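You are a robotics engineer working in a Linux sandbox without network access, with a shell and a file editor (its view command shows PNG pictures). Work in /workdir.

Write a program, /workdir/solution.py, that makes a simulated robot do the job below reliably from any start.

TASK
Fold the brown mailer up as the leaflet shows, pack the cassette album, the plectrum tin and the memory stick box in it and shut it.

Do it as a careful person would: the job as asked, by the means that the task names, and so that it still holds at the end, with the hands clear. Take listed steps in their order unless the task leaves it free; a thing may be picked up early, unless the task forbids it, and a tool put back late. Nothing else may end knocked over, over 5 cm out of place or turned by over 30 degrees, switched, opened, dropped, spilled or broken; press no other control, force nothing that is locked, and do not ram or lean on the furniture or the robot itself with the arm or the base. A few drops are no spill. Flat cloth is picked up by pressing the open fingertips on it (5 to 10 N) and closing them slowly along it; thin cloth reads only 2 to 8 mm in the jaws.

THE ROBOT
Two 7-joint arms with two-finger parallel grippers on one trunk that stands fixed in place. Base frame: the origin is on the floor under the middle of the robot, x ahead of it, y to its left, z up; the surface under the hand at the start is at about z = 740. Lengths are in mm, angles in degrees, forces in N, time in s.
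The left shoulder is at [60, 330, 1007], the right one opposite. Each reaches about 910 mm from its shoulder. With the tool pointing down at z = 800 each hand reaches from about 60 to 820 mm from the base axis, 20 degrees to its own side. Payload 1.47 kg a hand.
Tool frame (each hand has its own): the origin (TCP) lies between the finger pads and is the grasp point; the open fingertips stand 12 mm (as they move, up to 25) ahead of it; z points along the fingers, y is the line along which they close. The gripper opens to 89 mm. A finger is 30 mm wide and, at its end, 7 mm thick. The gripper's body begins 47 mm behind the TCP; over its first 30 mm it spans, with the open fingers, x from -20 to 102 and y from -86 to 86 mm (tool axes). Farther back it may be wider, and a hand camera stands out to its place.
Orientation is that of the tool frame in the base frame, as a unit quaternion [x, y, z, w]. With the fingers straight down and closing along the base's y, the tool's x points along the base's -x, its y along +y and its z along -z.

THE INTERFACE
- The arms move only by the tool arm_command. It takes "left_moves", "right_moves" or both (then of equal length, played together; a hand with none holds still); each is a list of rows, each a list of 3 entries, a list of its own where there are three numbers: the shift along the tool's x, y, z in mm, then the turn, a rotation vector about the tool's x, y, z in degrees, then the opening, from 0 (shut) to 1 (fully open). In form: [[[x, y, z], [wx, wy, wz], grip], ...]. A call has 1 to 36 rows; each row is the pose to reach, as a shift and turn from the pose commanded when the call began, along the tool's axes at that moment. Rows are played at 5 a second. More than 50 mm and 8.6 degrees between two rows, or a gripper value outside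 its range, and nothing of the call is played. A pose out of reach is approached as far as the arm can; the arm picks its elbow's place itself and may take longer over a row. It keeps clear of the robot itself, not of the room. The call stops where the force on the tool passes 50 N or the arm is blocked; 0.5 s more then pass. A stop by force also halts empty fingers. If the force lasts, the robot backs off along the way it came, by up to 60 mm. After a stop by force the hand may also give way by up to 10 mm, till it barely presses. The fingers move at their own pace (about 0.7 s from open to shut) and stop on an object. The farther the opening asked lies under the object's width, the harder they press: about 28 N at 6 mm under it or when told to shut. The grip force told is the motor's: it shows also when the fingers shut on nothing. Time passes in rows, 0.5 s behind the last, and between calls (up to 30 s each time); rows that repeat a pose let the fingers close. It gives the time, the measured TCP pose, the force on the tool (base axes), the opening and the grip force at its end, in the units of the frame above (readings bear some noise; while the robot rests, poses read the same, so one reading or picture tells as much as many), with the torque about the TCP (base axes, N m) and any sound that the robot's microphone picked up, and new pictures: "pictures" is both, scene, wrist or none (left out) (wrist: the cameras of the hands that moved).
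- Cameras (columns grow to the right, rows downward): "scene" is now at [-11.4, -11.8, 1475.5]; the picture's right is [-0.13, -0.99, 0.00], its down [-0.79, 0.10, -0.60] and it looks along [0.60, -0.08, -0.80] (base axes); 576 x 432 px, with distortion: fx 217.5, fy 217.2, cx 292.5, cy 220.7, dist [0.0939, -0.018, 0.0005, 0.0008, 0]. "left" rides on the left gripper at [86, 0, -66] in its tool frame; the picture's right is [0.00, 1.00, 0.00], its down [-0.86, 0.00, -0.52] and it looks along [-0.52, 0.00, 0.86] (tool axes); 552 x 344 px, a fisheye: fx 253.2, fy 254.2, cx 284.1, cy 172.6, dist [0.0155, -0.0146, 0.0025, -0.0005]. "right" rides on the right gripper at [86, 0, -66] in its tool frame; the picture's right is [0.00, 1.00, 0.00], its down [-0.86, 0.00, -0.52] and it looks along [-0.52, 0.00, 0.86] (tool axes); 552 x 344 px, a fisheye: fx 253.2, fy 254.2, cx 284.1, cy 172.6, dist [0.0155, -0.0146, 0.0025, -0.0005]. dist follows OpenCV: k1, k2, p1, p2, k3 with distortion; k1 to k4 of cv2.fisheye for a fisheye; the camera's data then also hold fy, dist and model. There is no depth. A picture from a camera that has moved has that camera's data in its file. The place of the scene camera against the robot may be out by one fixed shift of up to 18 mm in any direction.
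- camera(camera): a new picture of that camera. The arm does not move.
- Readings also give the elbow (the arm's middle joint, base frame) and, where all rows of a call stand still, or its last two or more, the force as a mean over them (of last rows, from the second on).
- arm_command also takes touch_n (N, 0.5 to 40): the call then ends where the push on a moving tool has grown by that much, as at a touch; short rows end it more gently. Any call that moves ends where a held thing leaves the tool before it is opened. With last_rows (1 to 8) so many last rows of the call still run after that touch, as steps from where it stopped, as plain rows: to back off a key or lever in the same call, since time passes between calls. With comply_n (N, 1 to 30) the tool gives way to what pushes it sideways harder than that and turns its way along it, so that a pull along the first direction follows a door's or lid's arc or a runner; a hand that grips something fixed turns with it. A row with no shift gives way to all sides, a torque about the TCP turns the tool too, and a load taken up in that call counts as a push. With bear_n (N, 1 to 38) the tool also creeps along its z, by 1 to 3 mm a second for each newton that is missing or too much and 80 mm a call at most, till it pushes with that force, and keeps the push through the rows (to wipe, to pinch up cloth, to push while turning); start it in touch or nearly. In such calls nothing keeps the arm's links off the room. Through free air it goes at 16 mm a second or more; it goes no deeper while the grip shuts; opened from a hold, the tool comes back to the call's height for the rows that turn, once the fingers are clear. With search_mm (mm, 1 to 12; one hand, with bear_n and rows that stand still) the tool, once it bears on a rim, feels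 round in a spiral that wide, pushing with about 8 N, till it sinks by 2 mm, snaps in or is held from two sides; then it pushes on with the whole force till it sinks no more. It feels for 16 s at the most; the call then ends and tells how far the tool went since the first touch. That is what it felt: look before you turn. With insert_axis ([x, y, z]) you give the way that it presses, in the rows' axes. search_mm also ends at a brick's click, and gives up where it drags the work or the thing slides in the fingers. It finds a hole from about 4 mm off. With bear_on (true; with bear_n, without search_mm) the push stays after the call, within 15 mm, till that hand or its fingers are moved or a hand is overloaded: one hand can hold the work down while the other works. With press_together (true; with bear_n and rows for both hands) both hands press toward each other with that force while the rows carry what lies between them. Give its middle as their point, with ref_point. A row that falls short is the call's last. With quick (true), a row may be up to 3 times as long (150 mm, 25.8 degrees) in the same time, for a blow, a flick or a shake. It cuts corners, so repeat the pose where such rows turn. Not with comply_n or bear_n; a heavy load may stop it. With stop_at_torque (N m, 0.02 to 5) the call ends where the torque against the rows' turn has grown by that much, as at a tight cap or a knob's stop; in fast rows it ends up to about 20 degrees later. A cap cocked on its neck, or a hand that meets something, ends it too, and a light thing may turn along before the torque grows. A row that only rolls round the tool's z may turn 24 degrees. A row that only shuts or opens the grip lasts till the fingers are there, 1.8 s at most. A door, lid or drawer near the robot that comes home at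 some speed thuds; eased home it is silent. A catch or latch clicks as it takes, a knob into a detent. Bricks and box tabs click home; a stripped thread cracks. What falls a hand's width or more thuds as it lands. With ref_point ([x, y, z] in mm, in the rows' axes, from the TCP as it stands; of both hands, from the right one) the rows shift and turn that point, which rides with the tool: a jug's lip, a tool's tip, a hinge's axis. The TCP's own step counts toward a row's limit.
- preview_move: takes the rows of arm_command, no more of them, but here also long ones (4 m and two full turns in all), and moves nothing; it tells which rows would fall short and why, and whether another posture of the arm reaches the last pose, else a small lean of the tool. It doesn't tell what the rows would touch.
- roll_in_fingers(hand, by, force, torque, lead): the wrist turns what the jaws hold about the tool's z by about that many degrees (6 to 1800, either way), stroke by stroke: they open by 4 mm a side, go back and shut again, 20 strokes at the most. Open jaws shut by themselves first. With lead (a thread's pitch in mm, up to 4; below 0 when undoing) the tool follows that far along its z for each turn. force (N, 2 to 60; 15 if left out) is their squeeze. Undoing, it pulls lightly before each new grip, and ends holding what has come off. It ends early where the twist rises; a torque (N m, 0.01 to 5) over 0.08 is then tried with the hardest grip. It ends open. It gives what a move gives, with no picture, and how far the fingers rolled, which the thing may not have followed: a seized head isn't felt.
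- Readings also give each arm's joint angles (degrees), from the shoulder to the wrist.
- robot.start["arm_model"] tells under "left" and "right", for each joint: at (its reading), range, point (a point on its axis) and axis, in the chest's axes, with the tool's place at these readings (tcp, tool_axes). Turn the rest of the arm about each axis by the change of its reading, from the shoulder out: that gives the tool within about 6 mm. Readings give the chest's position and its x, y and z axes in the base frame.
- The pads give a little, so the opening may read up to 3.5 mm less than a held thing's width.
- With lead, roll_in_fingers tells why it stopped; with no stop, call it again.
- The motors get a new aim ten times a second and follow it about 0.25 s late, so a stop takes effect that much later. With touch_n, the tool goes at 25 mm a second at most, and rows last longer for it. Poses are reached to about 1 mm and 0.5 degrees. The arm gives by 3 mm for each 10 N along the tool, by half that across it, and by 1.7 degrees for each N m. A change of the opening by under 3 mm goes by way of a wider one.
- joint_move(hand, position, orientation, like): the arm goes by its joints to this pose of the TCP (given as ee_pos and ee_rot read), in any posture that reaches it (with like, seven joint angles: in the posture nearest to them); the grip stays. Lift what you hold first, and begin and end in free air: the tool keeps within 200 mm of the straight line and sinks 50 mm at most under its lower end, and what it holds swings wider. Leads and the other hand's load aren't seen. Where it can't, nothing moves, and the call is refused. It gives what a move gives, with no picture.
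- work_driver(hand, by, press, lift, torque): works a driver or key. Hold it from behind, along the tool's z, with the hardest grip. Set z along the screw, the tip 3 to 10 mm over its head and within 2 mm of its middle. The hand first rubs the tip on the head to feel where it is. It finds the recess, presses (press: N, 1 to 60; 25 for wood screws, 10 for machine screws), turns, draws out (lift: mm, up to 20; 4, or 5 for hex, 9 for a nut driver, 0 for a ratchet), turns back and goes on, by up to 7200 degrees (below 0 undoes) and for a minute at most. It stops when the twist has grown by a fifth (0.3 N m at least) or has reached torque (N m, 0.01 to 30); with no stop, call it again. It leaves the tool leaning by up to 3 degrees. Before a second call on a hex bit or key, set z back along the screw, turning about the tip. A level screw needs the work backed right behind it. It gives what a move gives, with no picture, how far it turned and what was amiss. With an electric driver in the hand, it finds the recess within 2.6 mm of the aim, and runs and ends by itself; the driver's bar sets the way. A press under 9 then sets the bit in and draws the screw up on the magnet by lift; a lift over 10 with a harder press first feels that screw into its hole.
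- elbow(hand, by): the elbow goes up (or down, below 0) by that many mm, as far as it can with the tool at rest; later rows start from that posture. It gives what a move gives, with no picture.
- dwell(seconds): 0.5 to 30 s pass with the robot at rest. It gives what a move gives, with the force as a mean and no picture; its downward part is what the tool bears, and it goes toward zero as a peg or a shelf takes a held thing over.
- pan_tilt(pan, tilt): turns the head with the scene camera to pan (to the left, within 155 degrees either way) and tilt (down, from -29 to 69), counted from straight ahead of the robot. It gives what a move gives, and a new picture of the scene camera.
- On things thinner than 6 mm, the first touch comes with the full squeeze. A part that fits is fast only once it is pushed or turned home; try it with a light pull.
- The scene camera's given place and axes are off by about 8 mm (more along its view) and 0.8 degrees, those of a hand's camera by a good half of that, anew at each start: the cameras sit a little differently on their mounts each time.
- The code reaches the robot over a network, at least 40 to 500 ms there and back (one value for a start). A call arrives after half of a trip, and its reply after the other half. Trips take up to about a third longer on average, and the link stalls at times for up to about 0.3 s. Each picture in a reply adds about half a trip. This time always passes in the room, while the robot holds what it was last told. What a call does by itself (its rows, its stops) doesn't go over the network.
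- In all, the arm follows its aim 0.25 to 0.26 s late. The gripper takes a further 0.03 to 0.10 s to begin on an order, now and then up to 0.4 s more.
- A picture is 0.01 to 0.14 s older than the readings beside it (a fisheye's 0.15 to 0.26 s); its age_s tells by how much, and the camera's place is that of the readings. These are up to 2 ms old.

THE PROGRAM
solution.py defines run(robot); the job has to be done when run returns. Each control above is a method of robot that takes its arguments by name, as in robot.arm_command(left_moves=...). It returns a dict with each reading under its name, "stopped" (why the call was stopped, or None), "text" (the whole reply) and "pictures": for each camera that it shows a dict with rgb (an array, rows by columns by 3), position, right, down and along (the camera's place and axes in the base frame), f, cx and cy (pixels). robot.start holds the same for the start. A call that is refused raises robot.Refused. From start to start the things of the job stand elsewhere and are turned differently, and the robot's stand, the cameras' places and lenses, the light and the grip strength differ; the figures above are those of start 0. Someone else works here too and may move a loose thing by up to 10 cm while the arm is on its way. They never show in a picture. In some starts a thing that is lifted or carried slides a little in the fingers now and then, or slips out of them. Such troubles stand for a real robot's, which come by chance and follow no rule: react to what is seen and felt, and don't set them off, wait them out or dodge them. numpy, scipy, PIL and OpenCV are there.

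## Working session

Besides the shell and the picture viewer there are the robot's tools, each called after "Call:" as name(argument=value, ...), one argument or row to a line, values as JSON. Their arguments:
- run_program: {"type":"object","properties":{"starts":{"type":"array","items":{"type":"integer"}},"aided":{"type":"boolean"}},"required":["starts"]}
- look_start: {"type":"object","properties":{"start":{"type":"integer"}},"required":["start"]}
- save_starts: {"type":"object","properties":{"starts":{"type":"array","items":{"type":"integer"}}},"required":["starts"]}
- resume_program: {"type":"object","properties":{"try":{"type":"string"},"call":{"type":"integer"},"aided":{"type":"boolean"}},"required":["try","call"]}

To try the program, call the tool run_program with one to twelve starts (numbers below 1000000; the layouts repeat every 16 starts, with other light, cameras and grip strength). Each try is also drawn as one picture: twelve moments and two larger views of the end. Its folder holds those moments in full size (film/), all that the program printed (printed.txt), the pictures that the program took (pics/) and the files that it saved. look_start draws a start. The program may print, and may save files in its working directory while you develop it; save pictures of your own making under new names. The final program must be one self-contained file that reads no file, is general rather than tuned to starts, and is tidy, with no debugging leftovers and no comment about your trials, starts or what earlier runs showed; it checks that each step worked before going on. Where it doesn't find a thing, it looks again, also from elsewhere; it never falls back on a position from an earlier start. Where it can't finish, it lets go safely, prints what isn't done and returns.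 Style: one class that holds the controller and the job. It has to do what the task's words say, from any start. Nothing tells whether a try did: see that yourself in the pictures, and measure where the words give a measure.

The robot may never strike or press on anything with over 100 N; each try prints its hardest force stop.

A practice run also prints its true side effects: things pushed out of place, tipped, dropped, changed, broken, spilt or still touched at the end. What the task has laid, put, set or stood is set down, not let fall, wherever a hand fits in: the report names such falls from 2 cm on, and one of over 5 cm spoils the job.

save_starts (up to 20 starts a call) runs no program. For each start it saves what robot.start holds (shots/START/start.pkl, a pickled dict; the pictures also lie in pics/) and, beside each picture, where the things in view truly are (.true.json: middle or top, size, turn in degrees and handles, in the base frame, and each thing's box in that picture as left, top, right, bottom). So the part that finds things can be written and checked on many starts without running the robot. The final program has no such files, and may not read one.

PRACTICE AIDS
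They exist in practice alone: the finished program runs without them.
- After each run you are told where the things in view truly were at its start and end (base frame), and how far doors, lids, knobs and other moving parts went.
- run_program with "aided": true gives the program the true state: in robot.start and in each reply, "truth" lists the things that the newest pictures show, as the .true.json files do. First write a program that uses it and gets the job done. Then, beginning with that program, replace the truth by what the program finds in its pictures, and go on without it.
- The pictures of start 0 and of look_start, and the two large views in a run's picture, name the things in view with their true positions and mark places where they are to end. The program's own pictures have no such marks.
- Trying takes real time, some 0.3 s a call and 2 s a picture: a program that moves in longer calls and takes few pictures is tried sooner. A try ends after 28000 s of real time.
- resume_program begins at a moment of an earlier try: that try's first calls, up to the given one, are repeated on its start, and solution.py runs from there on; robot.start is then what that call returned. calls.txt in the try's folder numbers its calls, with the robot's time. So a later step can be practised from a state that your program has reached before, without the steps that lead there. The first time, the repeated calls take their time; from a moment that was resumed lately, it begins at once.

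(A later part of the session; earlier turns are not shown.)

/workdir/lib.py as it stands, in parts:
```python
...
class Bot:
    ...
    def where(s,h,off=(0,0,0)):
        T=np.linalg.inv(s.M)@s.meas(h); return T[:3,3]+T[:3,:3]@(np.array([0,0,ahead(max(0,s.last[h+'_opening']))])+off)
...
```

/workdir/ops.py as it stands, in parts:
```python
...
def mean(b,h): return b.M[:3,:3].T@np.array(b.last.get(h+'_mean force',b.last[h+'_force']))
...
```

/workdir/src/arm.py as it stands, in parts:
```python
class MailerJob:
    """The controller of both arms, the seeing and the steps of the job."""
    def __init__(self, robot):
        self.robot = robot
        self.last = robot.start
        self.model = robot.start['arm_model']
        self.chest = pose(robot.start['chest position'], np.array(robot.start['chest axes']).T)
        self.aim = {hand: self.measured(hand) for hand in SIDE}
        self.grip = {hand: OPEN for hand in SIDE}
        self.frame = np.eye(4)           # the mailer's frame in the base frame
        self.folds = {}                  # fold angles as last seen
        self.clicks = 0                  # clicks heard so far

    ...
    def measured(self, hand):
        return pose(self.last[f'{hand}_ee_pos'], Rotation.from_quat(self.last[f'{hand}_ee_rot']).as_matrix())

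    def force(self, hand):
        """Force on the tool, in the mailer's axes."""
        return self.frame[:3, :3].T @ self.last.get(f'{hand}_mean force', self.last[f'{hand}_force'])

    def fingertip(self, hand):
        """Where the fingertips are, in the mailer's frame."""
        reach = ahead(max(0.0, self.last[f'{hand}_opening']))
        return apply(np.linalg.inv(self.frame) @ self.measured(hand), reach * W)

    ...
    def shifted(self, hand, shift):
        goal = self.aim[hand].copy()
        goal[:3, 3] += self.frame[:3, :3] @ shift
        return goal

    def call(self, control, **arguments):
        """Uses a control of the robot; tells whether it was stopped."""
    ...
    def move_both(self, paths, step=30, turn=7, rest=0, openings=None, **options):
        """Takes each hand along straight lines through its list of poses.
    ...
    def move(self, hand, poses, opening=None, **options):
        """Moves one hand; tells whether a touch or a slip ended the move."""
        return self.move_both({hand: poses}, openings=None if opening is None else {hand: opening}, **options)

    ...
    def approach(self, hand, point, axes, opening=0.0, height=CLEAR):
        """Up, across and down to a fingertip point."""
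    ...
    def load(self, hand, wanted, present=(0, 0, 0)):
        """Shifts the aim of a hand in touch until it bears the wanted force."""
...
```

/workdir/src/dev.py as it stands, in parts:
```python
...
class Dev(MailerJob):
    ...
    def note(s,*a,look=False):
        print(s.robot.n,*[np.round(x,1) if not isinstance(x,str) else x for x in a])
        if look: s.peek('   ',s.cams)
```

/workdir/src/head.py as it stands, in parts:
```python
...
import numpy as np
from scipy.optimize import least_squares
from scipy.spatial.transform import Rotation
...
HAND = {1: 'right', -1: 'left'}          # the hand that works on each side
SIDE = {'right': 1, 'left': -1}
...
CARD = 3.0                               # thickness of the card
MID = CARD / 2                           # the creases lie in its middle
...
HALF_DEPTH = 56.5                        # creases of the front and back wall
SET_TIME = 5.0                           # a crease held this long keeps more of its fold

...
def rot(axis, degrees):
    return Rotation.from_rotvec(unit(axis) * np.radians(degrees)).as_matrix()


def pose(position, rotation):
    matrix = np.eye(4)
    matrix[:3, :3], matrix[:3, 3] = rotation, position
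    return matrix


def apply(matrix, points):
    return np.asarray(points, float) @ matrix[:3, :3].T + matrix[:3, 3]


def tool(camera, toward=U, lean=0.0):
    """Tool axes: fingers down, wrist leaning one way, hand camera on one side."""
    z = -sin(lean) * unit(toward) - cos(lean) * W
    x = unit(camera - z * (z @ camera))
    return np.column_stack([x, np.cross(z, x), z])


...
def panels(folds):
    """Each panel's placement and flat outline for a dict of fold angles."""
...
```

View /workdir/v/a.png

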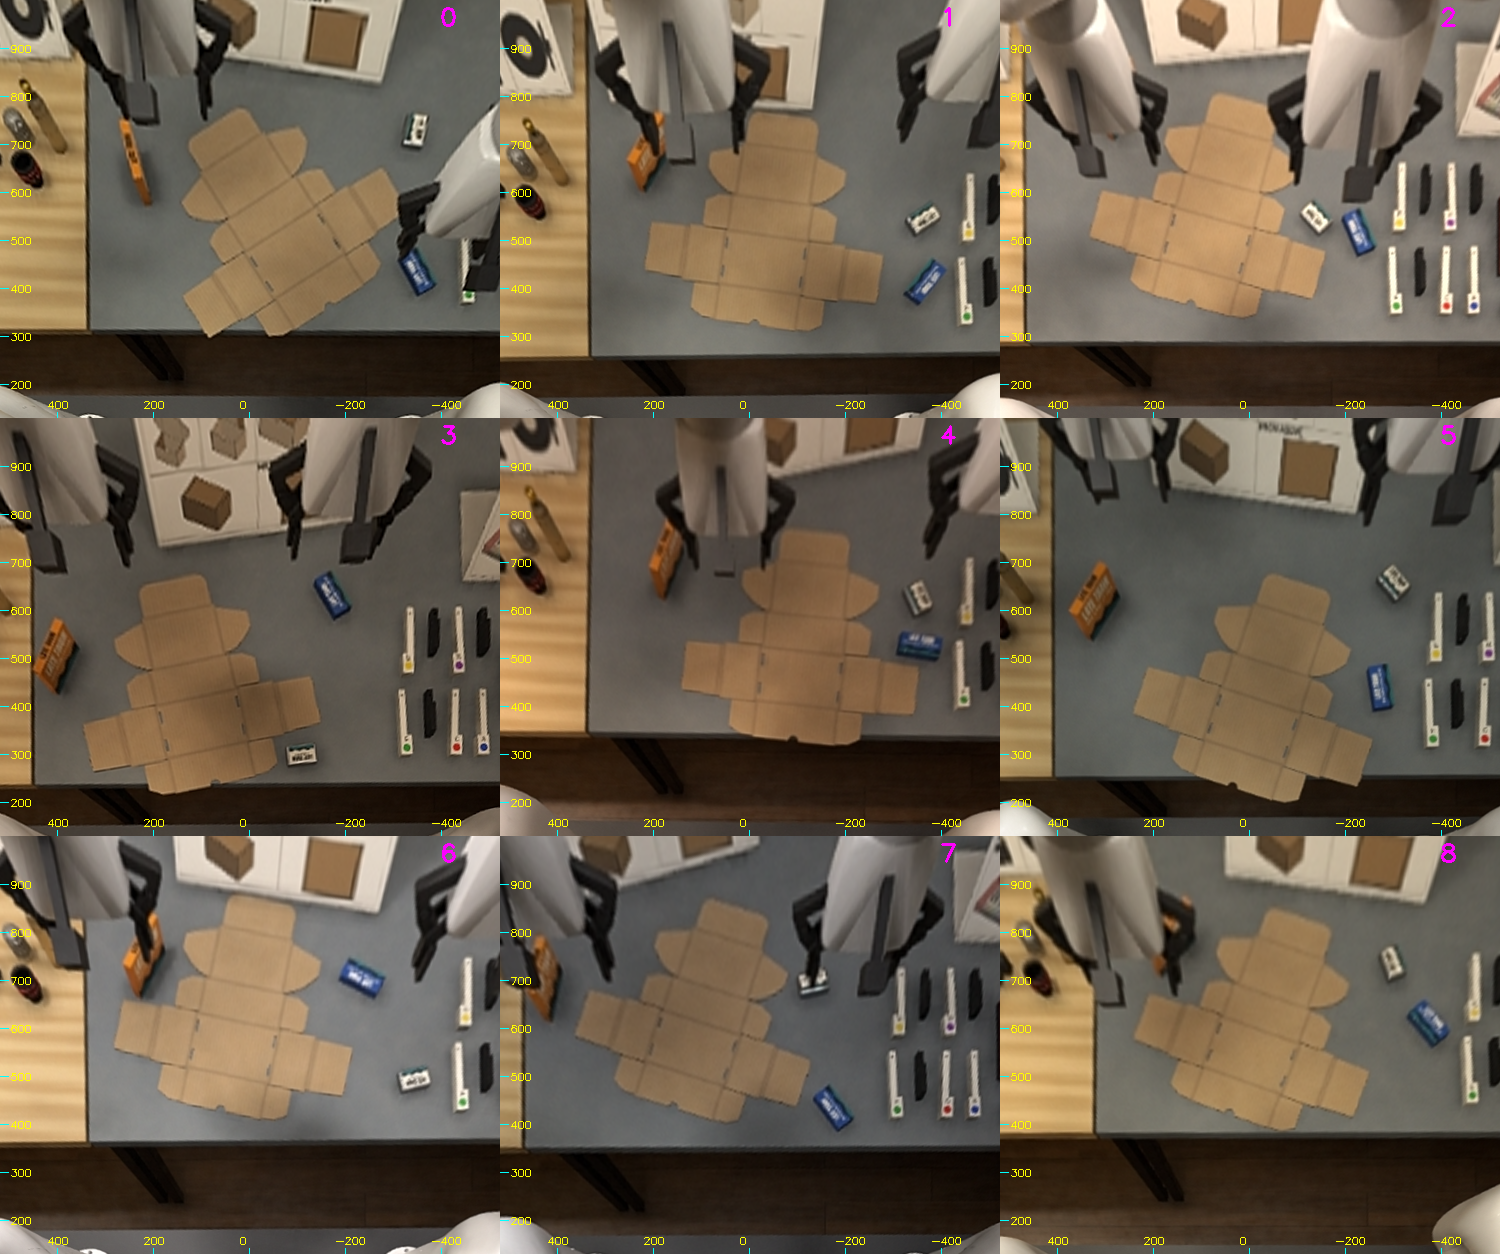

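View /workdir/v/b.png

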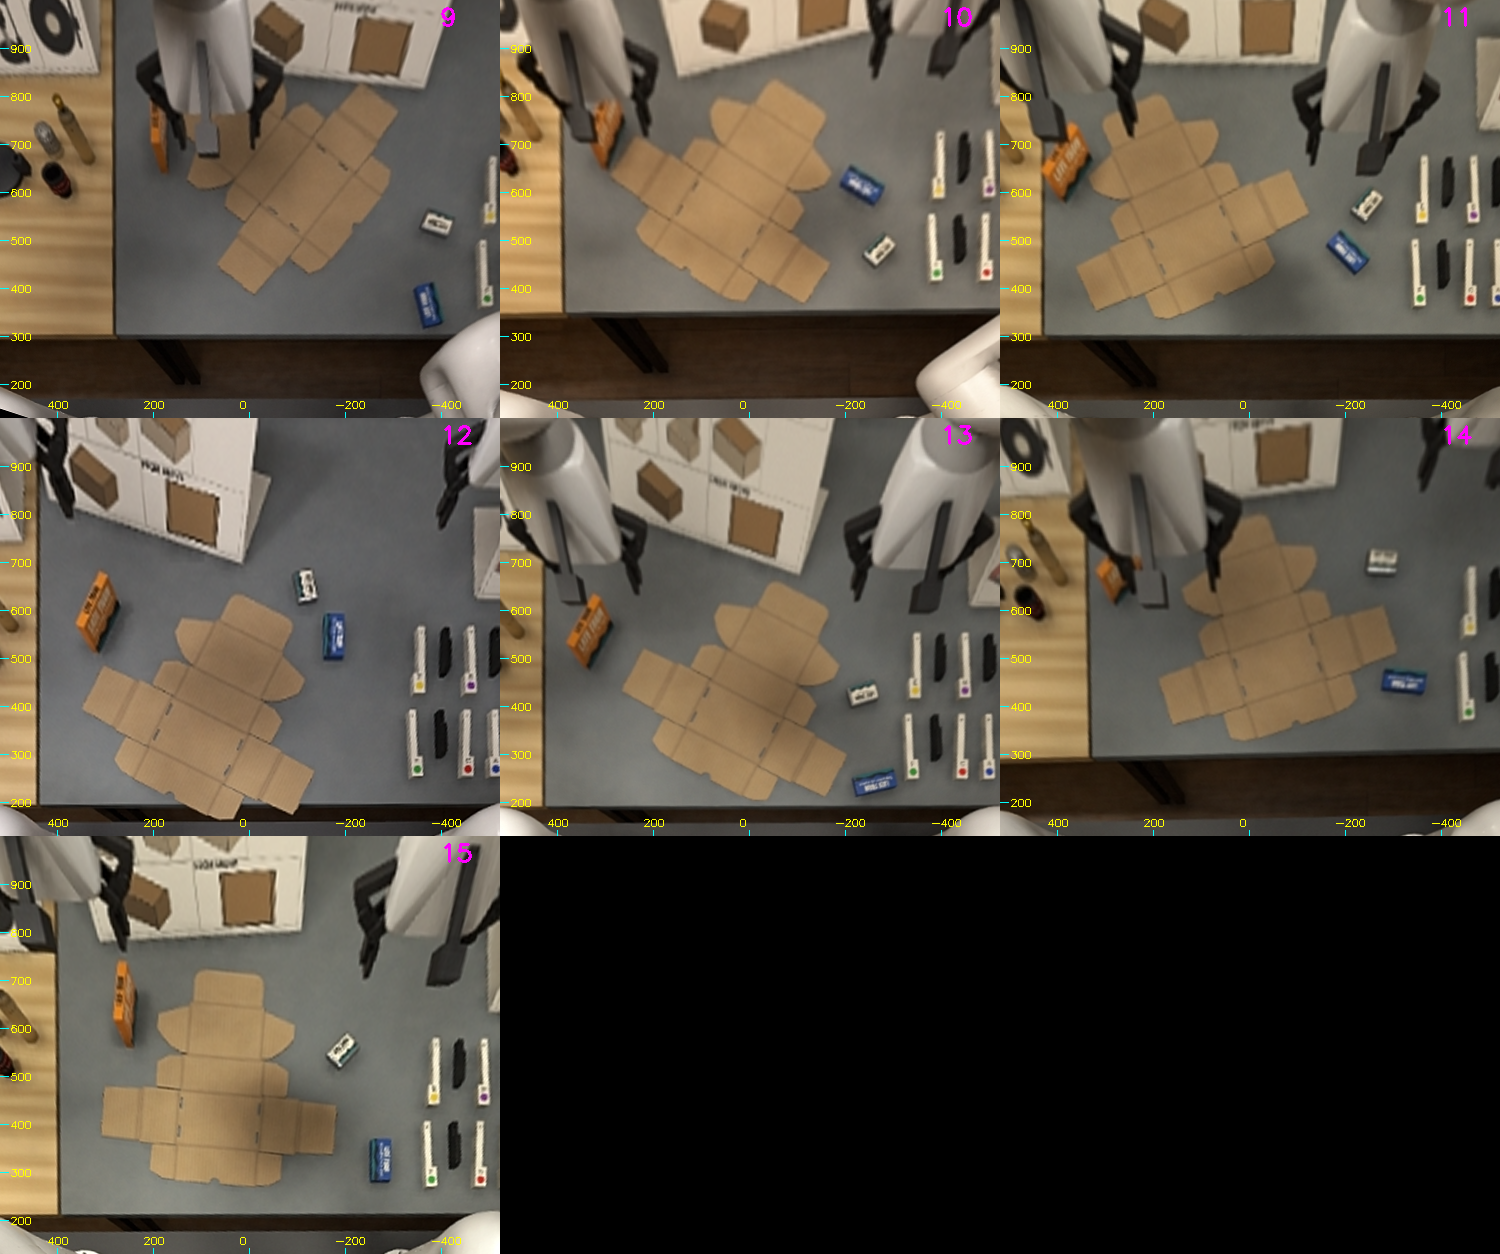

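```bash
cd /workdir && cat clear.py | head -60; python3 -c "
import json
for n in (1,3):
  d=json.load(open(f'shots/{n}/pics/000_scene.true.json'))['things']
  for t in d:
    if 'wall' not in t['name'] and 'ear' not in t['name']: print(t)
"
```

```text
import sys
for f in ('lib.py','kin.py','model.py'): exec(open('/workdir/'+f).read())
import cv2
def boxpts(lo,hi,d=4):
    g=[np.linspace(l,h,max(2,int((h-l)/d)+1)) for l,h in zip(lo,hi)]
    G=np.stack(np.meshgrid(*g,indexing='ij'),-1); m=np.zeros(G.shape[:3],bool)
    m[[0,-1]]=1; m[:,[0,-1]]=1; m[:,:,[0,-1]]=1
    return G[m]
def link(p,q,hx,r):
    out=[]
    for f in np.linspace(0,1,12):
        y,z=np.array(p)*(1-f)+np.array(q)*f
        for a in range(0,360,60):
            for x in np.linspace(-hx,hx,4): out.append([x,y+r*cd(a),z+r*sd(a)])
    return np.array(out)
_c={}
def gripper(o):
    o=round(o)
    if o in _c: return _c[o]
    a=ahead(o); P={}; h=o/2
    mir=lambda X:np.vstack([X,X*[1,-1,1]])
    P['tip']=mir(np.vstack([boxpts([-15,h,a-12],[15,h+4,a],3),boxpts([-13,h,a-12],[13,h+7,a-2],3)]))
    P['finger']=mir(np.vstack([boxpts([-15,h,a-42],[15,h+7,a-12]),boxpts([-9,h+7,a-42],[9,h+13,a-12])]))
    k=(h+42+6*(1-o/89),a-72-4*o/89)
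    P['knuckle']=mir(np.vstack([link((h+10,a-47),(h+26,a-61),15,6),link((h+26,a-61),k,8,6),link(k,(35,-91),8,5),link((h+12,a-50),(20,-76),15,6)]))
    B=[]
    for z in np.linspace(-48,-160,18):
        hx=np.interp(-z,[48,55,160],[22,28,39]); hy=np.interp(-z,[48,100,160],[52,52,42])
        for t in range(0,360,8): B.append([hx*np.sign(cd(t))*abs(cd(t))**0.6,hy*np.sign(sd(t))*abs(sd(t))**0.6,z])
    B+= [[x,y,-48] for x in np.linspace(-20,20,8) for y in np.linspace(-48,48,16)]
    P['body']=np.array(B); P['block']=boxpts([-62,-19,-126],[-35,19,-84],6)
    C=boxpts([-14,-14,-14],[14,14,14],5)@rot([0,1,0],-31).T+[95,0,-82]
    P['cam']=np.vstack([C,np.array([[38+50*f,y,-125+30*f] for f in np.linspace(0,1,10) for y in (-5,5)])])
    P['wrist']=np.array([[43*cd(t),43*sd(t),z] for z in np.linspace(-160,-300,15) for t in range(0,360,15)])
    _c[o]=P; return P
def polyd(Q,poly):
    poly=np.array(poly,float); A=poly; Bq=np.roll(poly,-1,0); E=Bq-A
    D=Q[:,None,:]-A[None]; t=np.clip((D*E).sum(-1)/(E*E).sum(-1),0,1)
    d=np.linalg.norm(D-t[...,None]*E,axis=-1).min(1)
    cr=E[:,0]*D[...,1]-E[:,1]*D[...,0]; inside=(cr>=0).all(1)|(cr<=0).all(1)
    return np.where(inside,0,d)
def world(p,R,o): return {k:(X-[0,0,ahead(o)])@R.T+p for k,X in gripper(o).items()}
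def check(tag,a,p,R,o=0,lim=5,skip=(),other=None):
    W=world(np.array(p,float),R,o); res=[]
    for k,X in W.items():
        if X[:,2].min()<lim: res.append('%s/table %.0f'%(k,X[:,2].min()))
        for n,(T,poly) in panels(a).items():
            if (k,n) in skip: continue
            L=(X-T[:3,3])@T[:3,:3]; dp=polyd(L[:,:2],poly); dz=L[:,2]-HW
            d=np.hypot(dp,np.maximum(0,abs(dz)-1.5)).min()
            if d<lim:
                ins=dz[dp==0]; pen=min(ins.max(),-ins.min()) if len(ins) else 0
                res.append('%s/%s %.0f'%(k,n,-pen-1.5 if pen>0 and d<1.5 else d))
    if other is not None:
        from scipy.spatial import cKDTree
        d=cKDTree(np.vstack(list(world(np.array(other[0],float),*other[1:]).values()))).query(np.vstack(list(W.values())))[0].min()
        if d<40: res.append('HANDS %.0f'%d)
    print(tag,np.round(p),'; '.join(res))
from scipy.spatial import cKDTree
def panel_pts(a,skip=(),d=4):
{'name': 'brown mailer', 'centre': [440.0, -29.0, 741.0], 'size': [176.0, 113.0, 3.0], 'yaw': -99.0, 'tilt': 0, 'foot_top_z': [740.0, 743.0], 'box': [253, 225, 307, 255]}
{'name': 'cassette album', 'centre': [639.0, 195.0, 774.0], 'size': [109.0, 17.0, 69.0], 'yaw': -32.0, 'tilt': 0, 'foot_top_z': [740.0, 809.0], 'box': [199, 178, 222, 212]}
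{'name': 'brown mailer inside', 'top': [444.0, -30.0, 743.0], 'size': [132.0, 86.0], 'yaw': -99.0}
{'name': 'plectrum tin', 'centre': [521.0, -358.0, 748.0], 'size': [62.0, 42.0, 16.0], 'yaw': 122.0, 'tilt': 0, 'foot_top_z': [740.0, 756.0], 'box': [360, 200, 380, 218]}
{'name': 'memory stick box', 'centre': [392.0, -361.0, 748.0], 'size': [85.0, 40.0, 16.0], 'yaw': 141.0, 'tilt': 0, 'foot_top_z': [740.0, 756.0], 'box': [372, 226, 394, 252]}
{'name': 'green-dot piano key', 'centre': [370.0, -441.0, 748.0], 'size': [22.0, 135.0, 16.0], 'yaw': -88.0, 'tilt': 0, 'foot_top_z': [740.0, 756.0], 'box': [397, 224, 424, 262]}
{'name': 'brown mailer right lid wing', 'centre': [608.0, -162.0, 741.0], 'handles': [[613.0, -193.0, 741.0]], 'moves': 'turns', 'axis': [-0.99, 0.15, 0.0], 'pivot': [611.0, -134.0, 741.0], 'now': 0.0, 'shut_open': [90.0, 0.0], 'box': [303, 188, 321, 208]}
{'name': 'brown mailer', 'centre': [375.0, 81.0, 741.0], 'size': [176.0, 113.0, 3.0], 'yaw': -78.0, 'tilt': 0, 'foot_top_z': [740.0, 743.0], 'box': [262, 220, 316, 252]}
{'name': 'cassette album', 'centre': [490.0, 367.0, 774.0], 'size': [109.0, 17.0, 69.0], 'yaw': -24.0, 'tilt': 0, 'foot_top_z': [740.0, 809.0], 'box': [200, 175, 230, 208]}
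{'name': 'brown mailer inside', 'top': [379.0, 82.0, 743.0], 'size': [132.0, 86.0], 'yaw': -78.0}
{'name': 'plectrum tin', 'centre': [305.0, -125.0, 748.0], 'size': [62.0, 42.0, 16.0], 'yaw': 96.0, 'tilt': 0, 'foot_top_z': [740.0, 756.0], 'box': [338, 256, 359, 270]}
{'name': 'memory stick box', 'centre': [640.0, -194.0, 748.0], 'size': [85.0, 40.0, 16.0], 'yaw': 30.0, 'tilt': 0, 'foot_top_z': [740.0, 756.0], 'box': [360, 175, 382, 197]}
{'name': 'brown mailer left lid wing', 'centre': [535.0, 222.0, 741.0], 'handles': [[539.0, 253.0, 741.0]], 'moves': 'turns', 'axis': [0.98, 0.2, 0.0], 'pivot': [540.0, 194.0, 741.0], 'now': 0.0, 'shut_open': [90.0, 0.0], 'box': [249, 183, 267, 205]}
```

```bash
cd /workdir && python3 - <<'EOF'
from cam import *
import pickle
s=pickle.load(open('shots/15/start.pkl','rb'))
print(s.keys()); print({k:(v if k!='rgb' else (v.shape,v.dtype)) for k,v in s['pictures']['scene'].items()}); print(s['pictures']['left'].keys())
ims=[]
for n in (15,5):
  for c in ('left','right'):
    ims.append(load(f'shots/{n}/pics/000_{c}.png')['rgb'])
Image.fromarray(np.vstack([np.hstack(ims[:2]),np.hstack(ims[2:])])).save('v/a.png')
EOF
cat o1.py | head -40
```

```text
dict_keys(['stopped', 'text', 't', 'left_ee_pos', 'left_ee_rot', 'left_force', 'left_wrist_torque', 'left_opening', 'left_grasp_force', 'left_joint angles', 'left_elbow', 'right_ee_pos', 'right_ee_rot', 'right_force', 'right_wrist_torque', 'right_opening', 'right_grasp_force', 'right_joint angles', 'right_elbow', 'chest position', 'chest axes', 'head pan, tilt', 'pictures', 'arm_model'])
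{'position': array([ -17.8,  -10.3, 1468.6]), 'right': array([-0.1208, -0.9927,  0.    ]), 'down': array([-0.8369,  0.1018, -0.5378]), 'along': array([ 0.5338, -0.065 , -0.8431]), 'f': 239.5, 'cx': 292.5, 'cy': 220.7, 'fy': 239.1, 'dist': array([ 0.0939, -0.018 ,  0.0005,  0.0008,  0.    ]), 'model': 'radial', 'age_s': 0.045, 'rgb': ((432, 576, 3), dtype('uint8'))}
dict_keys(['position', 'right', 'down', 'along', 'f', 'cx', 'cy', 'fy', 'dist', 'model', 'age_s', 'rgb'])
from cam import *
import json
ims=[]
for n in range(16):
    p=load(f'shots/{n}/pics/000_scene.png')
    # x up, y left
    im=ortho(p,(550,0),-90,(-520,520),(-420,420),740,0.37)
    cv2.putText(im,str(n),(4,16),0,0.6,(255,255,0),2)
    for x in (300,500,700,900): cv2.line(im,(0,int((970-x)*0.37)),(8,int((970-x)*0.37)),(255,0,0),1)
    ims.append(im)
Image.fromarray(np.vstack([np.hstack(ims[i*4:i*4+4]) for i in range(4)])).save('v/a.png')
```

```bash
cd /workdir && cat > src/optics.py <<'EOF'

def project(view, points):
    """Pixels at which a camera sees points of the base frame."""
    x, y, z = np.moveaxis((points - view['place'][:3, 3]) @ view['place'][:3, :3], -1, 0)
    k = view['dist']
    if view['model'] == 'fisheye':
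        radius = np.hypot(x, y) + 1e-9
        angle = np.arctan2(radius, z)
        scale = angle * np.polyval([*k[3::-1], 1], angle ** 2) / radius
        x, y = x * scale, y * scale
    else:
        x, y = x / np.maximum(z, 1), y / np.maximum(z, 1)
        square = np.minimum(x * x + y * y, 4)
        scale = np.polyval([k[4], k[1], k[0], 1], square)
        x, y = (x * scale + 2 * k[2] * x * y + k[3] * (square + 2 * x * x),
                y * scale + 2 * k[3] * x * y + k[2] * (square + 2 * y * y))
    return np.stack([view['f'] * x + view['cx'], view['fy'] * y + view['cy']], -1)


def sample(image, pixels):
    """The image's values at a grid of pixels; nan outside the picture."""
    pixels = pixels.astype(np.float32)
    return cv2.remap(image, pixels[..., 0], pixels[..., 1], cv2.INTER_LINEAR, borderValue=(np.nan,) * 3)


def brownness(rgb):
    """About 0 for greys and 1 for the card, in light or shade."""
    return 4 * (rgb[..., 0] - rgb[..., 2]) / (rgb.sum(-1) + 30)


def rim(outline, spacing, inset=0.0):
    """Points along a convex outline, and the outward direction at each."""
    corners, points, normals = np.array(outline, float), [], []
    for start, end in zip(corners, np.roll(corners, -1, 0)):
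        length = np.linalg.norm(end - start)
        normal = np.array([end[1] - start[1], start[0] - end[0]]) / length
        normal *= np.sign(normal @ (start - corners.mean(0)))
        count = max(1, round((length - 2 * inset) / spacing))
        parts = (inset + (np.arange(count) + 0.5) * (length - 2 * inset) / count) / length
        points.append(start + parts[:, None] * (end - start))
        normals.append(np.tile(normal, (count, 1)))
    return np.vstack(points), np.vstack(normals)


def first_hit(placed, eye, points):
    """The index of the first panel on the ray through each point; -1 for none."""
    nearest, found = np.full(len(points), np.inf), np.full(len(points), -1)
    for index, (place, outline) in enumerate(placed):
        origin, rays = (eye - place[:3, 3]) @ place[:3, :3], (points - eye) @ place[:3, :3]
        reach = (MID - origin[2]) / (rays[:, 2] + 1e-9)
        corners = np.array(outline, float)
        sides = np.roll(corners, -1, 0) - corners
        offsets = (origin[:2] + reach[:, None] * rays[:, :2])[:, None] - corners
        turns = sides[:, 0] * offsets[..., 1] - sides[:, 1] * offsets[..., 0]
        hit = ((turns >= 0).all(1) | (turns <= 0).all(1)) & (reach > 0) & (reach < nearest)
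        nearest[hit], found[hit] = reach[hit], index
    return found


def level(x, y, yaw, z):
    return pose([x, y, z], rot(W, yaw))


def heading(matrix):
    return np.degrees(np.arctan2(matrix[1, 0], matrix[0, 0]))

EOF
cat > src/see.py <<'EOF'

    # ---------------------------------------------------------------- seeing

    def view(self, camera):
        """A new picture, with the camera's place corrected as far as it is known."""
        self.call(self.robot.camera, camera=camera)
        return self.prepared(camera, self.last['pictures'][camera])

    def prepared(self, camera, picture):
        rgb = picture['rgb'].astype(np.float32)
        told = pose(picture['position'], np.column_stack([picture[axis] for axis in ('right', 'down', 'along')]))
        return self.corrected({**picture, 'camera': camera, 'rgb': rgb, 'told': told,
                               'brown': brownness(rgb), 'light': np.log(rgb[..., 0] + 15)}, self.mounts[camera])

    @staticmethod
    def corrected(view, mount):
        turn = Rotation.from_rotvec(mount[3:], degrees=True).as_matrix()
        return {**view, 'place': view['told'] @ pose(mount[:3], turn)}

    def from_above(self, view, image):
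        """One of a picture's images as a map of the table's plane."""
        return sample(view[image], project(view, np.dstack([MAP, np.full(MAP.shape[:2], self.frame[2, 3])])))

    def search(self, view, turns):
        """Finds the mailer's place roughly, trying it turned by these angles; tells how well it fits."""
        brown = np.nan_to_num(np.clip(self.from_above(view, 'brown') * 2 - 0.5, 0, 1))
        eye, best = view['place'][:3, 3], (-1, None)
        reach = int(480 / CELL)
        brown = cv2.copyMakeBorder(brown, *[reach] * 4, cv2.BORDER_CONSTANT)
        for turn in turns:
            frame = self.frame @ pose(0 * W, rot(W, turn))
            shape = np.zeros((2 * reach + 1,) * 2, np.uint8)
            for place, outline in panels(self.folds).values():
                corners = apply(frame @ place, np.c_[outline, [MID] * len(outline)])
                shadow = eye + (corners - eye) * ((frame[2, 3] - eye[2]) / (corners[:, 2:] - eye[2]))
                cv2.fillPoly(shape, [np.int32(np.round((shadow - frame[:3, 3])[:, 1::-1] / CELL + reach))], 1)
            around = cv2.dilate(shape, np.ones((9, 9))) - shape
            scores = cv2.matchTemplate(brown, np.float32(shape / shape.sum() - around / around.sum()), cv2.TM_CCORR)
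            if scores.max() > best[0]:
                frame[:2, 3] = MAP[np.unravel_index(scores.argmax(), scores.shape)]
                best = scores.max(), frame
        self.frame = best[1]
        return best[0]

    def edges(self, view, folds, names=None):
        """Points of the card's edges that a camera should see, against the room or against other card."""
        found = panels(folds)
        placed = [(self.frame @ place, outline) for place, outline in found.values()]
        eye, parts = view['place'][:3, 3], []
        for index, (name, (place, outline)) in enumerate(zip(found, placed)):
            if names is None or name in names:
                flat, out = rim(outline, 6, 2)
                points = apply(place, np.c_[flat, [MID] * len(flat)])
                out = out @ place[:3, :2].T
                across = np.cross(np.cross(out, place[:3, 2]), points - eye)
                across *= np.sign((across * out).sum(1, keepdims=True)) / np.linalg.norm(across, axis=1, keepdims=True)
                face = MID + MID * np.sign(across @ place[:3, 2])
                parts.append((np.full(len(flat), index), np.c_[flat, face], apply(place, np.c_[flat, face]), across))
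        owner, flat, points, across = map(np.concatenate, zip(*parts))
        pixel = np.linalg.norm(points - eye, axis=1, keepdims=True) / view['f'] * across
        inside, outside, beyond = (first_hit(placed, eye, points + step * pixel) for step in (-2.5, 1, 3))
        normals = np.array([place[:3, 2] for place, _ in placed])
        free = (outside < 0) & (beyond < 0)
        upon = (outside >= 0) & (outside == beyond) & (np.abs((normals[owner] * normals[outside]).sum(1)) < 0.85)
        keep = (inside == owner) & (free | upon)
        pixels = project(view, points[keep])
        normal = project(view, (points + pixel)[keep]) - pixels
        return {'owner': owner[keep], 'flat': flat[keep], 'free': free[keep], 'pixels': pixels,
                'normal': normal / np.linalg.norm(normal, axis=1, keepdims=True)}

    @staticmethod
    def contrast(view, edges, reach):
        """How like each edge the picture looks, at steps of half a pixel across it."""
        steps = np.arange(-reach - 1.5, reach + 1.6, 0.5)
        line = edges['pixels'][:, None] + steps[:, None] * edges['normal'][:, None]
        along = edges['normal'][:, None, ::-1] * [1, -1]
        brown, light = (sum(sample(view[image], line + side * along) for side in (-1, 0, 1)) / 3
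                        for image in ('brown', 'light'))
        against_room = (brown[:, 1:-5] - brown[:, 5:-1]) * (brown[:, :-6] > 0.45)
        against_card = np.abs(light[:, 1:-5] - light[:, 5:-1]) * (np.minimum(brown[:, :-6], brown[:, 6:]) > 0.5)
        return np.nan_to_num(np.where(edges['free'][:, None], against_room, against_card))

    def matches(self, view, reach):
        """The edges that are found within some pixels of their places, moved to where they are found."""
        edges = self.edges(view, self.folds)
        if not len(edges['owner']):
            return {**edges, 'weight': np.zeros(0), 'miss': np.zeros(0)}
        contrast = self.contrast(view, edges, reach)
        steps = np.arange(-reach, reach + 0.1, 0.5)
        peak = (contrast * np.exp(-(steps / reach) ** 2)).argmax(1)
        near = np.abs(steps - steps[peak, None]) <= 1
        strength = contrast[np.arange(len(peak)), peak]
        share = np.maximum(contrast - 0.6 * strength[:, None], 0) * near + 1e-9
        miss = share @ steps / share.sum(1)
        weight = np.clip(strength / 0.15 - 0.7, 0, 1) * np.where(edges['free'], 1, 0.5) * (np.abs(steps[peak]) < reach)
        return {**edges, 'pixels': edges['pixels'] + miss[:, None] * edges['normal'], 'weight': weight, 'miss': miss}

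    def fit(self, views, names=(), cameras=(), reaches=(5, 3, 2)):
        """Refines the mailer's place, the named folds and the named cameras' mounts on the pictures' edges."""
        expected = np.r_[self.frame[:2, 3], heading(self.frame), [self.folds.get(name, 0) for name in names],
                         np.zeros(6 * len(cameras))]
        spread = np.r_[50, 50, 20, [8] * len(names), np.ravel([MOUNT_ERROR[camera] for camera in cameras])]
        values = np.r_[expected[:3 + len(names)], np.ravel([self.mounts[camera] for camera in cameras])]

        def adopt(values):
            self.frame = level(*values[:3], self.frame[2, 3])
            self.folds.update(zip(names, values[3:]))
            self.mounts.update(zip(cameras, values[3 + len(names):].reshape(-1, 6)))
            return [self.corrected(view, self.mounts[view['camera']]) for view in views]

        def misses(values):
            seen, result = adopt(values), []
            places = self.frame @ np.array([place for place, _ in panels(self.folds).values()])
            for view, edges in zip(seen, found):
                own = places[edges['owner']]
                points = np.einsum('nij,nj->ni', own[:, :3, :3], edges['flat']) + own[:, :3, 3]
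                result.append(((project(view, points) - edges['pixels']) * edges['normal']).sum(1) * edges['weight'])
            return np.r_[np.concatenate(result), (values - expected) / spread]

        for reach in reaches:
            found = [self.matches(view, reach) for view in adopt(values)]
            values = least_squares(misses, values, loss='cauchy', f_scale=reach / 4, x_scale='jac',
                                   diff_step=None, max_nfev=8).x
        return [self.matches(view, 2) for view in adopt(values)]
EOF
python3 - <<'EOF'
s=open('/workdir/src/head.py').read()
s=s.replace("SET_TIME = 5.0  ","""CELL = 4.0                               # size of a cell in maps of the table
MAP = np.moveaxis(np.mgrid[100:1000:CELL, -700:700:CELL], 0, -1)
MOUNT_ERROR = {'scene': [15] * 3 + [1] * 3, 'left': [5] * 3 + [0.5] * 3, 'right': [5] * 3 + [0.5] * 3}
SET_TIME = 5.0  """)
open('/workdir/src/head.py','w').write(s)
s=open('/workdir/src/arm.py').read()
s=s.replace("""        self.frame = np.eye(4)           # the mailer's frame in the base frame
""","""        self.frame = level(450, 0, -90, 740)     # the mailer's frame in the base frame
        self.mounts = {camera: np.zeros(6) for camera in MOUNT_ERROR}
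""")
open('/workdir/src/arm.py','w').write(s)
EOF
cat > mk.sh <<'EOF'
#!/bin/sh
cat src/head.py src/optics.py src/arm.py src/see.py src/place.py src/job.py src/pack.py src/lid.py src/dev.py "$@" > solution.py; python3 -m py_compile solution.py
EOF
touch src/place.py src/pack.py
cat > off.py <<'EOF'
import pickle,json,time,sys
exec(''.join(open(f'/workdir/src/{n}.py').read() for n in ('head','optics','arm','see','place','job','pack','lid')))
from PIL import Image
np.set_printoptions(precision=1,suppress=True,linewidth=200)
class R0:
    def __init__(s,n): s.start=pickle.load(open(f'/workdir/shots/{n}/start.pkl','rb'))
def truth(n): return {t['name']:t for c in ('left','right','scene') for t in json.load(open(f'/workdir/shots/{n}/pics/000_{c}.true.json'))['things']}
def draw(j,view,s=2,m=None,crop=True):
    view=j.corrected(view,j.mounts[view['camera']])
    im=cv2.resize(np.uint8(255*(view['rgb']/255)**0.7),None,fx=s,fy=s,interpolation=cv2.INTER_CUBIC)
    e=j.edges(view,j.folds); m=j.matches(view,2)
    for p,f,w,ms in zip(e['pixels'],e['free'],m['weight'],m['miss']):
        c=((0,255,0) if f else (0,255,255)) if w>0.2 and abs(ms)<1.2 else (255,0,0) if f else (255,0,255)
        cv2.circle(im,tuple(np.int32(np.round(((p+.5)*s-.5)*4))),4,c,-1,shift=2)
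    if crop and len(e['pixels']):
        lo=np.maximum(e['pixels'].min(0)-12,0)*s; hi=(e['pixels'].max(0)+12)*s
        im=im[int(lo[1]):int(hi[1]),int(lo[0]):int(hi[0])]
    return im
def montage(ims,dst,cols=3,size=None):
    if size: ims=[cv2.resize(i,None,fx=min(size[0]/i.shape[1],size[1]/i.shape[0]),fy=min(size[0]/i.shape[1],size[1]/i.shape[0]),interpolation=cv2.INTER_AREA) for i in ims]
    w=max(i.shape[1] for i in ims); h=max(i.shape[0] for i in ims); rows=-(-len(ims)//cols)
    o=np.zeros((h*rows,w*cols,3),np.uint8)
    for k,i in enumerate(ims): o[k//cols*h:k//cols*h+i.shape[0],k%cols*w:k%cols*w+i.shape[1]]=i
    Image.fromarray(o).save(dst)
EOF
cat > o3.py <<'EOF'
from off import *
ims=[]
for n in range(16):
    r=R0(n); j=MailerJob(r); T=truth(n)['brown mailer']
    V_=[j.prepared(c,r.start['pictures'][c]) for c in ('scene','left','right')]
    t=time.time(); sc=j.search(V_[0],range(-180,180,4)); t1=time.time()-t
    a=np.r_[j.frame[:2,3]-T['centre'][:2],heading(j.frame)-T['yaw']]
    t=time.time(); m=j.fit(V_[:1]); t2=time.time()-t
    b=np.r_[j.frame[:2,3]-T['centre'][:2],heading(j.frame)-T['yaw']]
    m=j.fit(V_,cameras=('scene','left','right'),reaches=(10,8,5,3,2))
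    c=np.r_[j.frame[:2,3]-T['centre'][:2],heading(j.frame)-T['yaw']]
    print(n,'%.2f'%sc,a,b,c,'%.1f %.1f'%(t1,t2),[(len(x['miss']),int((x['weight']>0.3).sum()),round(float(np.std(x['miss'][x['weight']>0.3])),2)) for x in m])
    if n in (5,15): ims+=[draw(j,v,3) for v in V_]
montage(ims,'v/a.png',3,(520,520))
EOF
python3 o3.py 2>&1 | grep -v -i warn
```

```text
0 0.70 [19. -1. -1.] [15.7 -2.6 -0.5] [-2.3 -0.8 -0.5] 1.3 0.3 [(274, 269, 0.51), (290, 250, 0.35), (282, 244, 0.45)]
1 0.84 [12.  1.  1.] [12.2  0.3  0.9] [ 2.  -2.4  0.2] 1.4 0.3 [(276, 272, 0.28), (282, 276, 0.24), (287, 270, 0.32)]
2 0.88 [-10. -11.  -1.] [-12.1 -10.3  -0.4] [-3.4 -1.3 -0.7] 1.3 0.3 [(278, 270, 0.3), (285, 264, 0.29), (284, 250, 0.4)]
3 0.81 [-11.  19.   0.] [-13.4  18.7   0.2] [-3.6  0.3 -0.1] 1.2 0.3 [(275, 269, 0.41), (288, 247, 0.27), (290, 238, 0.35)]
4 0.72 [-5.  4. -2.] [-9.2  3.6 -0.2] [ 1.5 -3.5  0.5] 1.3 0.3 [(272, 267, 0.56), (291, 237, 0.44), (286, 260, 0.42)]
5 0.55 [ 10. -29.   2.] [  8.1 -27.2   0.2] [-3.5 -6.7  0.1] 1.4 0.3 [(277, 245, 0.66), (293, 145, 0.5), (288, 215, 0.36)]
6 0.63 [21.  7.  0.] [18.   6.2  0.2] [-2.6  4.9  0.3] 1.4 0.3 [(276, 270, 0.32), (281, 254, 0.45), (283, 250, 0.56)]
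7 0.61 [  1. -13.   2.] [ 3.6 -9.5  0.1] [-1.1  0.  -0.1] 1.3 0.3 [(273, 265, 0.32), (280, 254, 0.35), (285, 258, 0.36)]
8 0.86 [-16.  -9.   0.] [-18.2 -11.8   0.3] [-4.5 -2.7  0.3] 1.4 0.2 [(272, 269, 0.25), (281, 251, 0.23), (278, 254, 0.27)]
9 0.62 [4. 2. 1.] [3.  2.1 0.6] [-3.1  1.2  0.3] 1.2 0.2 [(278, 222, 0.34), (291, 260, 0.33), (277, 242, 0.29)]
10 0.86 [1. 5. 2.] [1.7 7.5 0.8] [2.3 3.8 0.8] 1.2 0.2 [(274, 271, 0.25), (283, 263, 0.32), (290, 231, 0.34)]
11 0.87 [ 4. -3.  0.] [ 2.1 -3.7  0.5] [-2.1 -0.1  0.6] 1.0 0.2 [(276, 273, 0.25), (286, 281, 0.23), (282, 256, 0.26)]
12 0.57 [-4.  4. -1.] [-3.9  3.4  0.3] [-0.6  2.5  0.8] 1.1 0.3 [(276, 251, 0.55), (288, 199, 0.32), (279, 100, 0.42)]
13 0.75 [-8.  6.  0.] [-9.6  3.1  0.3] [0.6 0.  0.7] 1.5 0.4 [(279, 275, 0.28), (287, 208, 0.34), (291, 233, 0.35)]
14 0.74 [5. 3. 0.] [4.7 1.  1.7] [-1.2  2.   0.1] 1.4 0.3 [(274, 253, 0.31), (285, 269, 0.31), (289, 192, 0.41)]
15 0.79 [13. 15.  1.] [11.7 15.6  0.4] [1.7 2.3 0.2] 1.4 0.3 [(276, 272, 0.27), (284, 247, 0.31), (286, 270, 0.32)]
```

View /workdir/v/a.png

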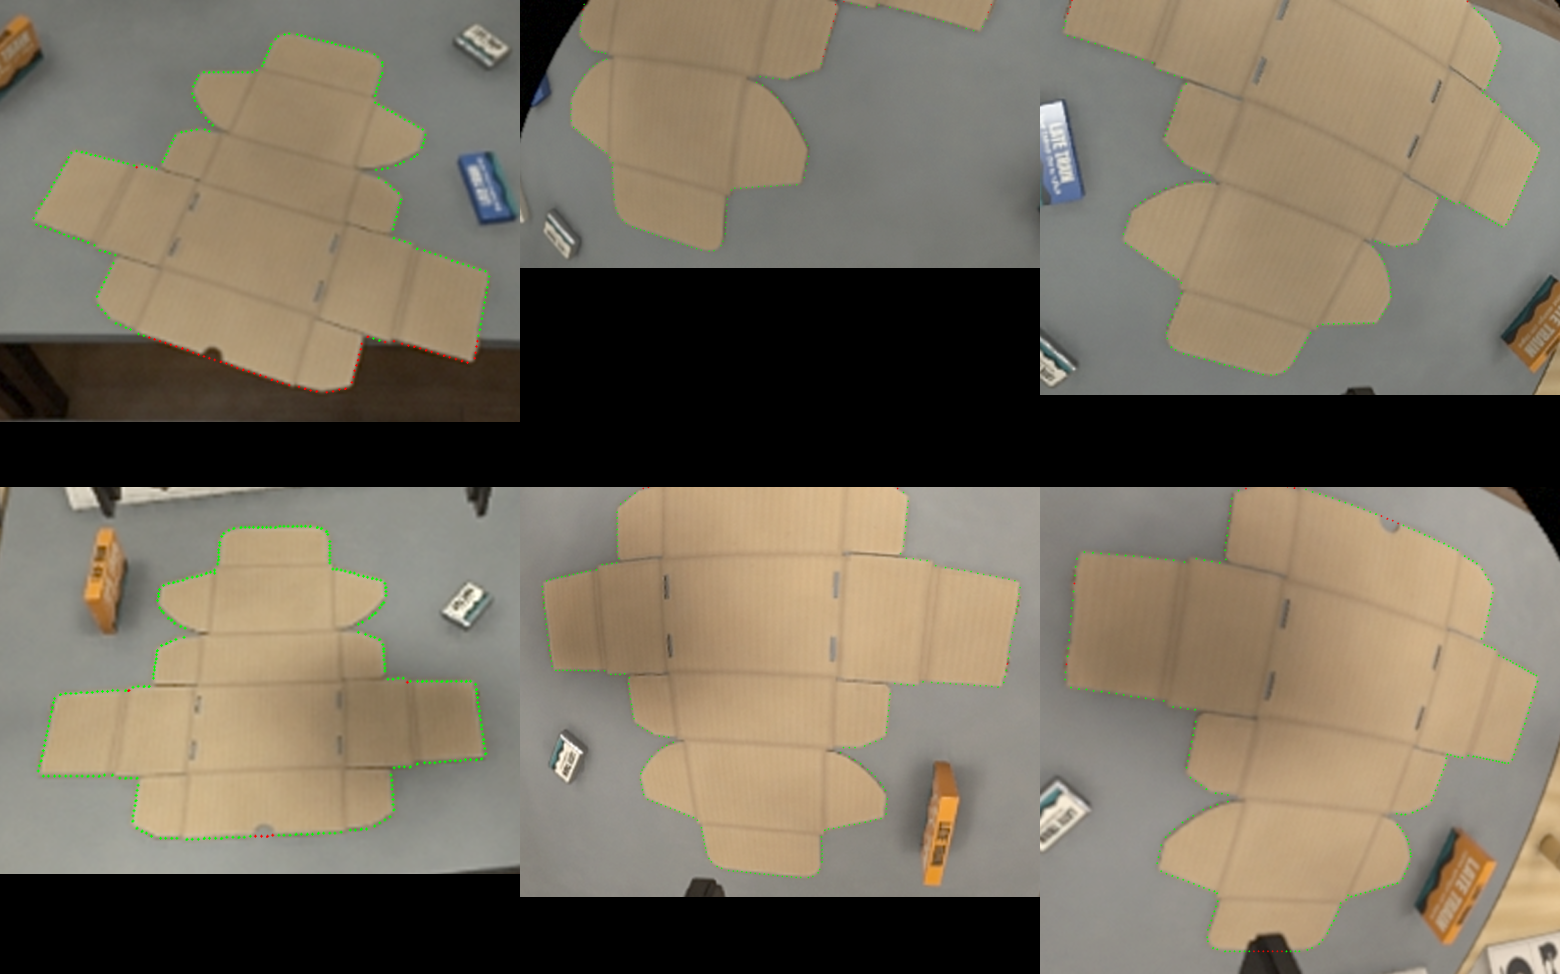

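```bash
cd /workdir && python3 - <<'EOF'
s=open('src/see.py').read()
s=s.replace("""        return np.nan_to_num(np.where(edges['free'][:, None], against_room, against_card))
""","""        against_room, against_card = np.nan_to_num([against_room, against_card])
        return np.where((edges['free'] & (against_room.max(1) > 0.2))[:, None], against_room, against_card)
""")
s=s.replace("""loss='cauchy', f_scale=reach / 4, x_scale='jac',
                                   diff_step=None, max_nfev=8).x""","""loss='cauchy', f_scale=reach / 4, x_scale='jac', max_nfev=8).x""")
open('src/see.py','w').write(s)
EOF
cat > src/place.py <<'EOF'

    # ------------------------------------------------------------- the table

    def footprint(self, view, margin):
        """The cells of the table's map that the mailer covers or hides."""
        eye, cells = view['place'][:3, 3], np.zeros(MAP.shape[:2], np.uint8)
        for place, outline in panels(self.folds).values():
            corners = apply(self.frame @ place, np.c_[outline, [MID] * len(outline)])
            shadow = eye + (corners - eye) * ((self.frame[2, 3] - eye[2]) / (corners[:, 2:] - eye[2]))
            cv2.fillPoly(cells, [np.int32(np.round((shadow[:, :2] - MAP[0, 0])[:, ::-1] / CELL))], 1)
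        return cv2.distanceTransform(1 - cells, cv2.DIST_L2, 5) * CELL <= margin

    def bare_table(self, view):
        """Maps of the bare table top and of the mailer on it."""
        shade = np.log(np.nan_to_num(self.from_above(view, 'rgb')) + 8)
        mailer = self.footprint(view, 10)
        usual = np.median(shade[self.footprint(view, 40) & ~mailer], axis=0)
        light = (shade - usual).mean(-1)
        like = (np.ptp(shade - usual, axis=-1) < 0.2) & (np.abs(light) < 0.6) & ~mailer
        local = cv2.medianBlur(np.uint8(128 + 100 * light * like), 21) / 100 - 1.28
        bare = cv2.morphologyEx(np.uint8(like & (np.abs(light - local) < 0.25)), cv2.MORPH_OPEN, np.ones((3, 3)))
        labels = cv2.connectedComponents(bare | mailer, connectivity=4)[1]
        return (labels == np.bincount(labels[mailer]).argmax()) & ~mailer, mailer

    def choose_place(self, view):
        """A place for the blank within easy reach, with room for the hands and a free way there."""
        bare, mailer = self.bare_table(view)
        top = cv2.fillConvexPoly(np.zeros(bare.shape, np.uint8), cv2.convexHull(cv2.findNonZero(np.uint8(bare))), 1)
        before = (np.cumsum(top, axis=0) == 0) & top.any(0)
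        before = cv2.dilate(np.uint8(before), np.ones((5, 1))) > 0
        things = cv2.morphologyEx(np.uint8(~(bare | mailer | before)), cv2.MORPH_OPEN, np.ones((2, 2)))
        room, support = (cv2.distanceTransform(each, cv2.DIST_L2, 5) * CELL for each in (1 - things, top))

        def least(distances, places, points):
            turned = np.exp(1j * np.radians(places[:, 2:])) * (points @ [1, 1j]) + (places[:, :2] @ [1, 1j])[:, None]
            cells = (np.stack([turned.real, turned.imag]) - MAP[0, 0][:, None, None]) / CELL
            return map_coordinates(distances, cells, order=1, mode='nearest').min(1)

        outline = np.vstack([rim(shape, 20)[0] for _, shape in panels({}).values()])
        fingers = np.array([(s * u, v) for s in HAND for u, v in ((275, -15), (275, 5), (175, 194), (20, -160))])
        places = np.mgrid[340:521:10, -150:151:10, -120:-59:3].reshape(3, -1).T.astype(float)
        cost = (((places - [425, -20, -90]) / [40, 90, 16]) ** 2).sum(1)
        cost += np.maximum(0, 25 - least(room, places, np.vstack([outline, fingers]))) ** 2 / 20
        cost += np.maximum(0, 70 - least(support, places, np.array(panels({})['base'][1]))) ** 2 / 300
        now = np.r_[self.frame[:2, 3], heading(self.frame)]
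        best = np.argsort(cost)[:2000]
        way = [least(room, now + part * (places[best] - now), outline) for part in np.linspace(0, 1, 12)]
        cost = cost[best] + np.maximum(0, np.minimum(way[0] - 2, 10) - np.min(way, axis=0)) ** 2 / 3
        self.note('place', now, places[best[cost.argmin()]], cost.min())
        self.debug = things, top
        return places[best[cost.argmin()]]

    def slide_blank(self, place):
        """Presses a hand on each side of the blank, so learns the table's height, and slides it."""
        start = np.r_[self.frame[:2, 3], heading(self.frame)]
        for s, hand in HAND.items():
            self.approach(hand, np.array([125.0 * s, 0, 30]), tool(V))
            if not self.move(hand, [self.shifted(hand, -60 * W)], step=2, touch_n=3):
                raise RuntimeError('the fingers did not meet the blank')
        for hand in SIDE:
            self.load(hand, 12 * W, self.force(hand))
        self.frame[2, 3] += np.mean([self.fingertip(hand)[2] for hand in SIDE]) - CARD
        self.note('height', self.frame[2, 3], self.fingertip('left'), self.fingertip('right'))
        frames = [level(*each, self.frame[2, 3]) for each in np.linspace(start, place, 10)]
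        self.move_both({hand: [frame @ np.linalg.inv(self.frame) @ self.aim[hand] for frame in frames]
                        for hand in SIDE}, step=8, turn=2, rest=3)
        self.note('slid', self.force('left'), self.force('right'))
        self.frame = frames[-1]
        self.move_both({hand: [self.measured(hand), self.shifted(hand, 40 * W)] for hand in SIDE}, step=8)
EOF
sed -i 's/^from scipy.optimize import least_squares/from scipy.ndimage import map_coordinates\nfrom scipy.optimize import least_squares/' src/head.py
cat >> off.py <<'EOF'
MailerJob.note=lambda s,*a,**k: print(*[np.round(x,1) if not isinstance(x,str) else x for x in a])
EOF
cat > o4.py <<'EOF'
from off import *
ims=[]
for n in range(16):
    r=R0(n); j=MailerJob(r)
    v=j.prepared('scene',r.start['pictures']['scene'])
    j.search(v,range(-180,180,4)); j.fit([v]); print(n,end=' ')
    t=time.time(); p=j.choose_place(v); things,top=j.debug
    im=np.uint8(np.nan_to_num(j.from_above(v,'rgb'))); im[things>0]=im[things>0]//2+np.uint8([120,0,0]); im[(top==0)&(things==0)]=(0,0,90)
    im=cv2.resize(im,None,fx=2,fy=2,interpolation=cv2.INTER_NEAREST)
    for _,o in panels({}).values():
        q=apply(level(*p,0),np.c_[o,np.zeros(len(o))])[:,:2]
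        cv2.polylines(im,[np.int32((q-MAP[0,0])[:,::-1]/CELL*2)],True,(0,255,0))
    im=np.ascontiguousarray(im[::-1,::-1][:,90:-90]); cv2.putText(im,str(n),(5,25),0,0.8,(255,255,0),2); ims.append(im)
print(time.time()-t)
montage(ims,'v/a.png',4,(390,390))
EOF
python3 o4.py
```

```text
0 place [472.5 -93.4 -57.5] [460.   0. -93.] 6.2
1 place [452.2 -28.7 -98.1] [410. -30. -99.] 0.5
2 place [ 489.9   88.7 -105.4] [430.  50. -93.] 1.1
3 place [361.6  99.7 -77.8] [400.  90. -90.] 5.9
4 place [ 455.9 -104.4  -96.3] [ 460. -130.  -99.] 17.5
5 place [ 356.7   -5.9 -107.9] [420.  50. -96.] 0.8
6 place [ 557.    35.2 -101.8] [ 510.   20. -102.] 16.1
7 place [ 558.6  119.4 -107.9] [490. 100. -75.] 5.7
8 place [ 541.8   -2.8 -109.7] [490. -50. -90.] 3.7
9 place [ 607.  -119.9  -38.4] [430. -30. -84.] 0.4
10 place [ 540.7   62.5 -123.3] [470.  70. -90.] 2.3
11 place [498.1 119.3 -65.4] [430.  90. -96.] 1.8
12 place [ 328.2  107.3 -116.6] [ 370.  100. -102.] 4.6
13 place [ 366.4   33.1 -117.7] [380.  70. -93.] 2.3
14 place [483.7 -58.  -72.3] [470. -60. -66.] 4.3
15 place [406.7  64.6 -94.6] [ 450.   70. -102.] 2.8
1.030322551727295
```

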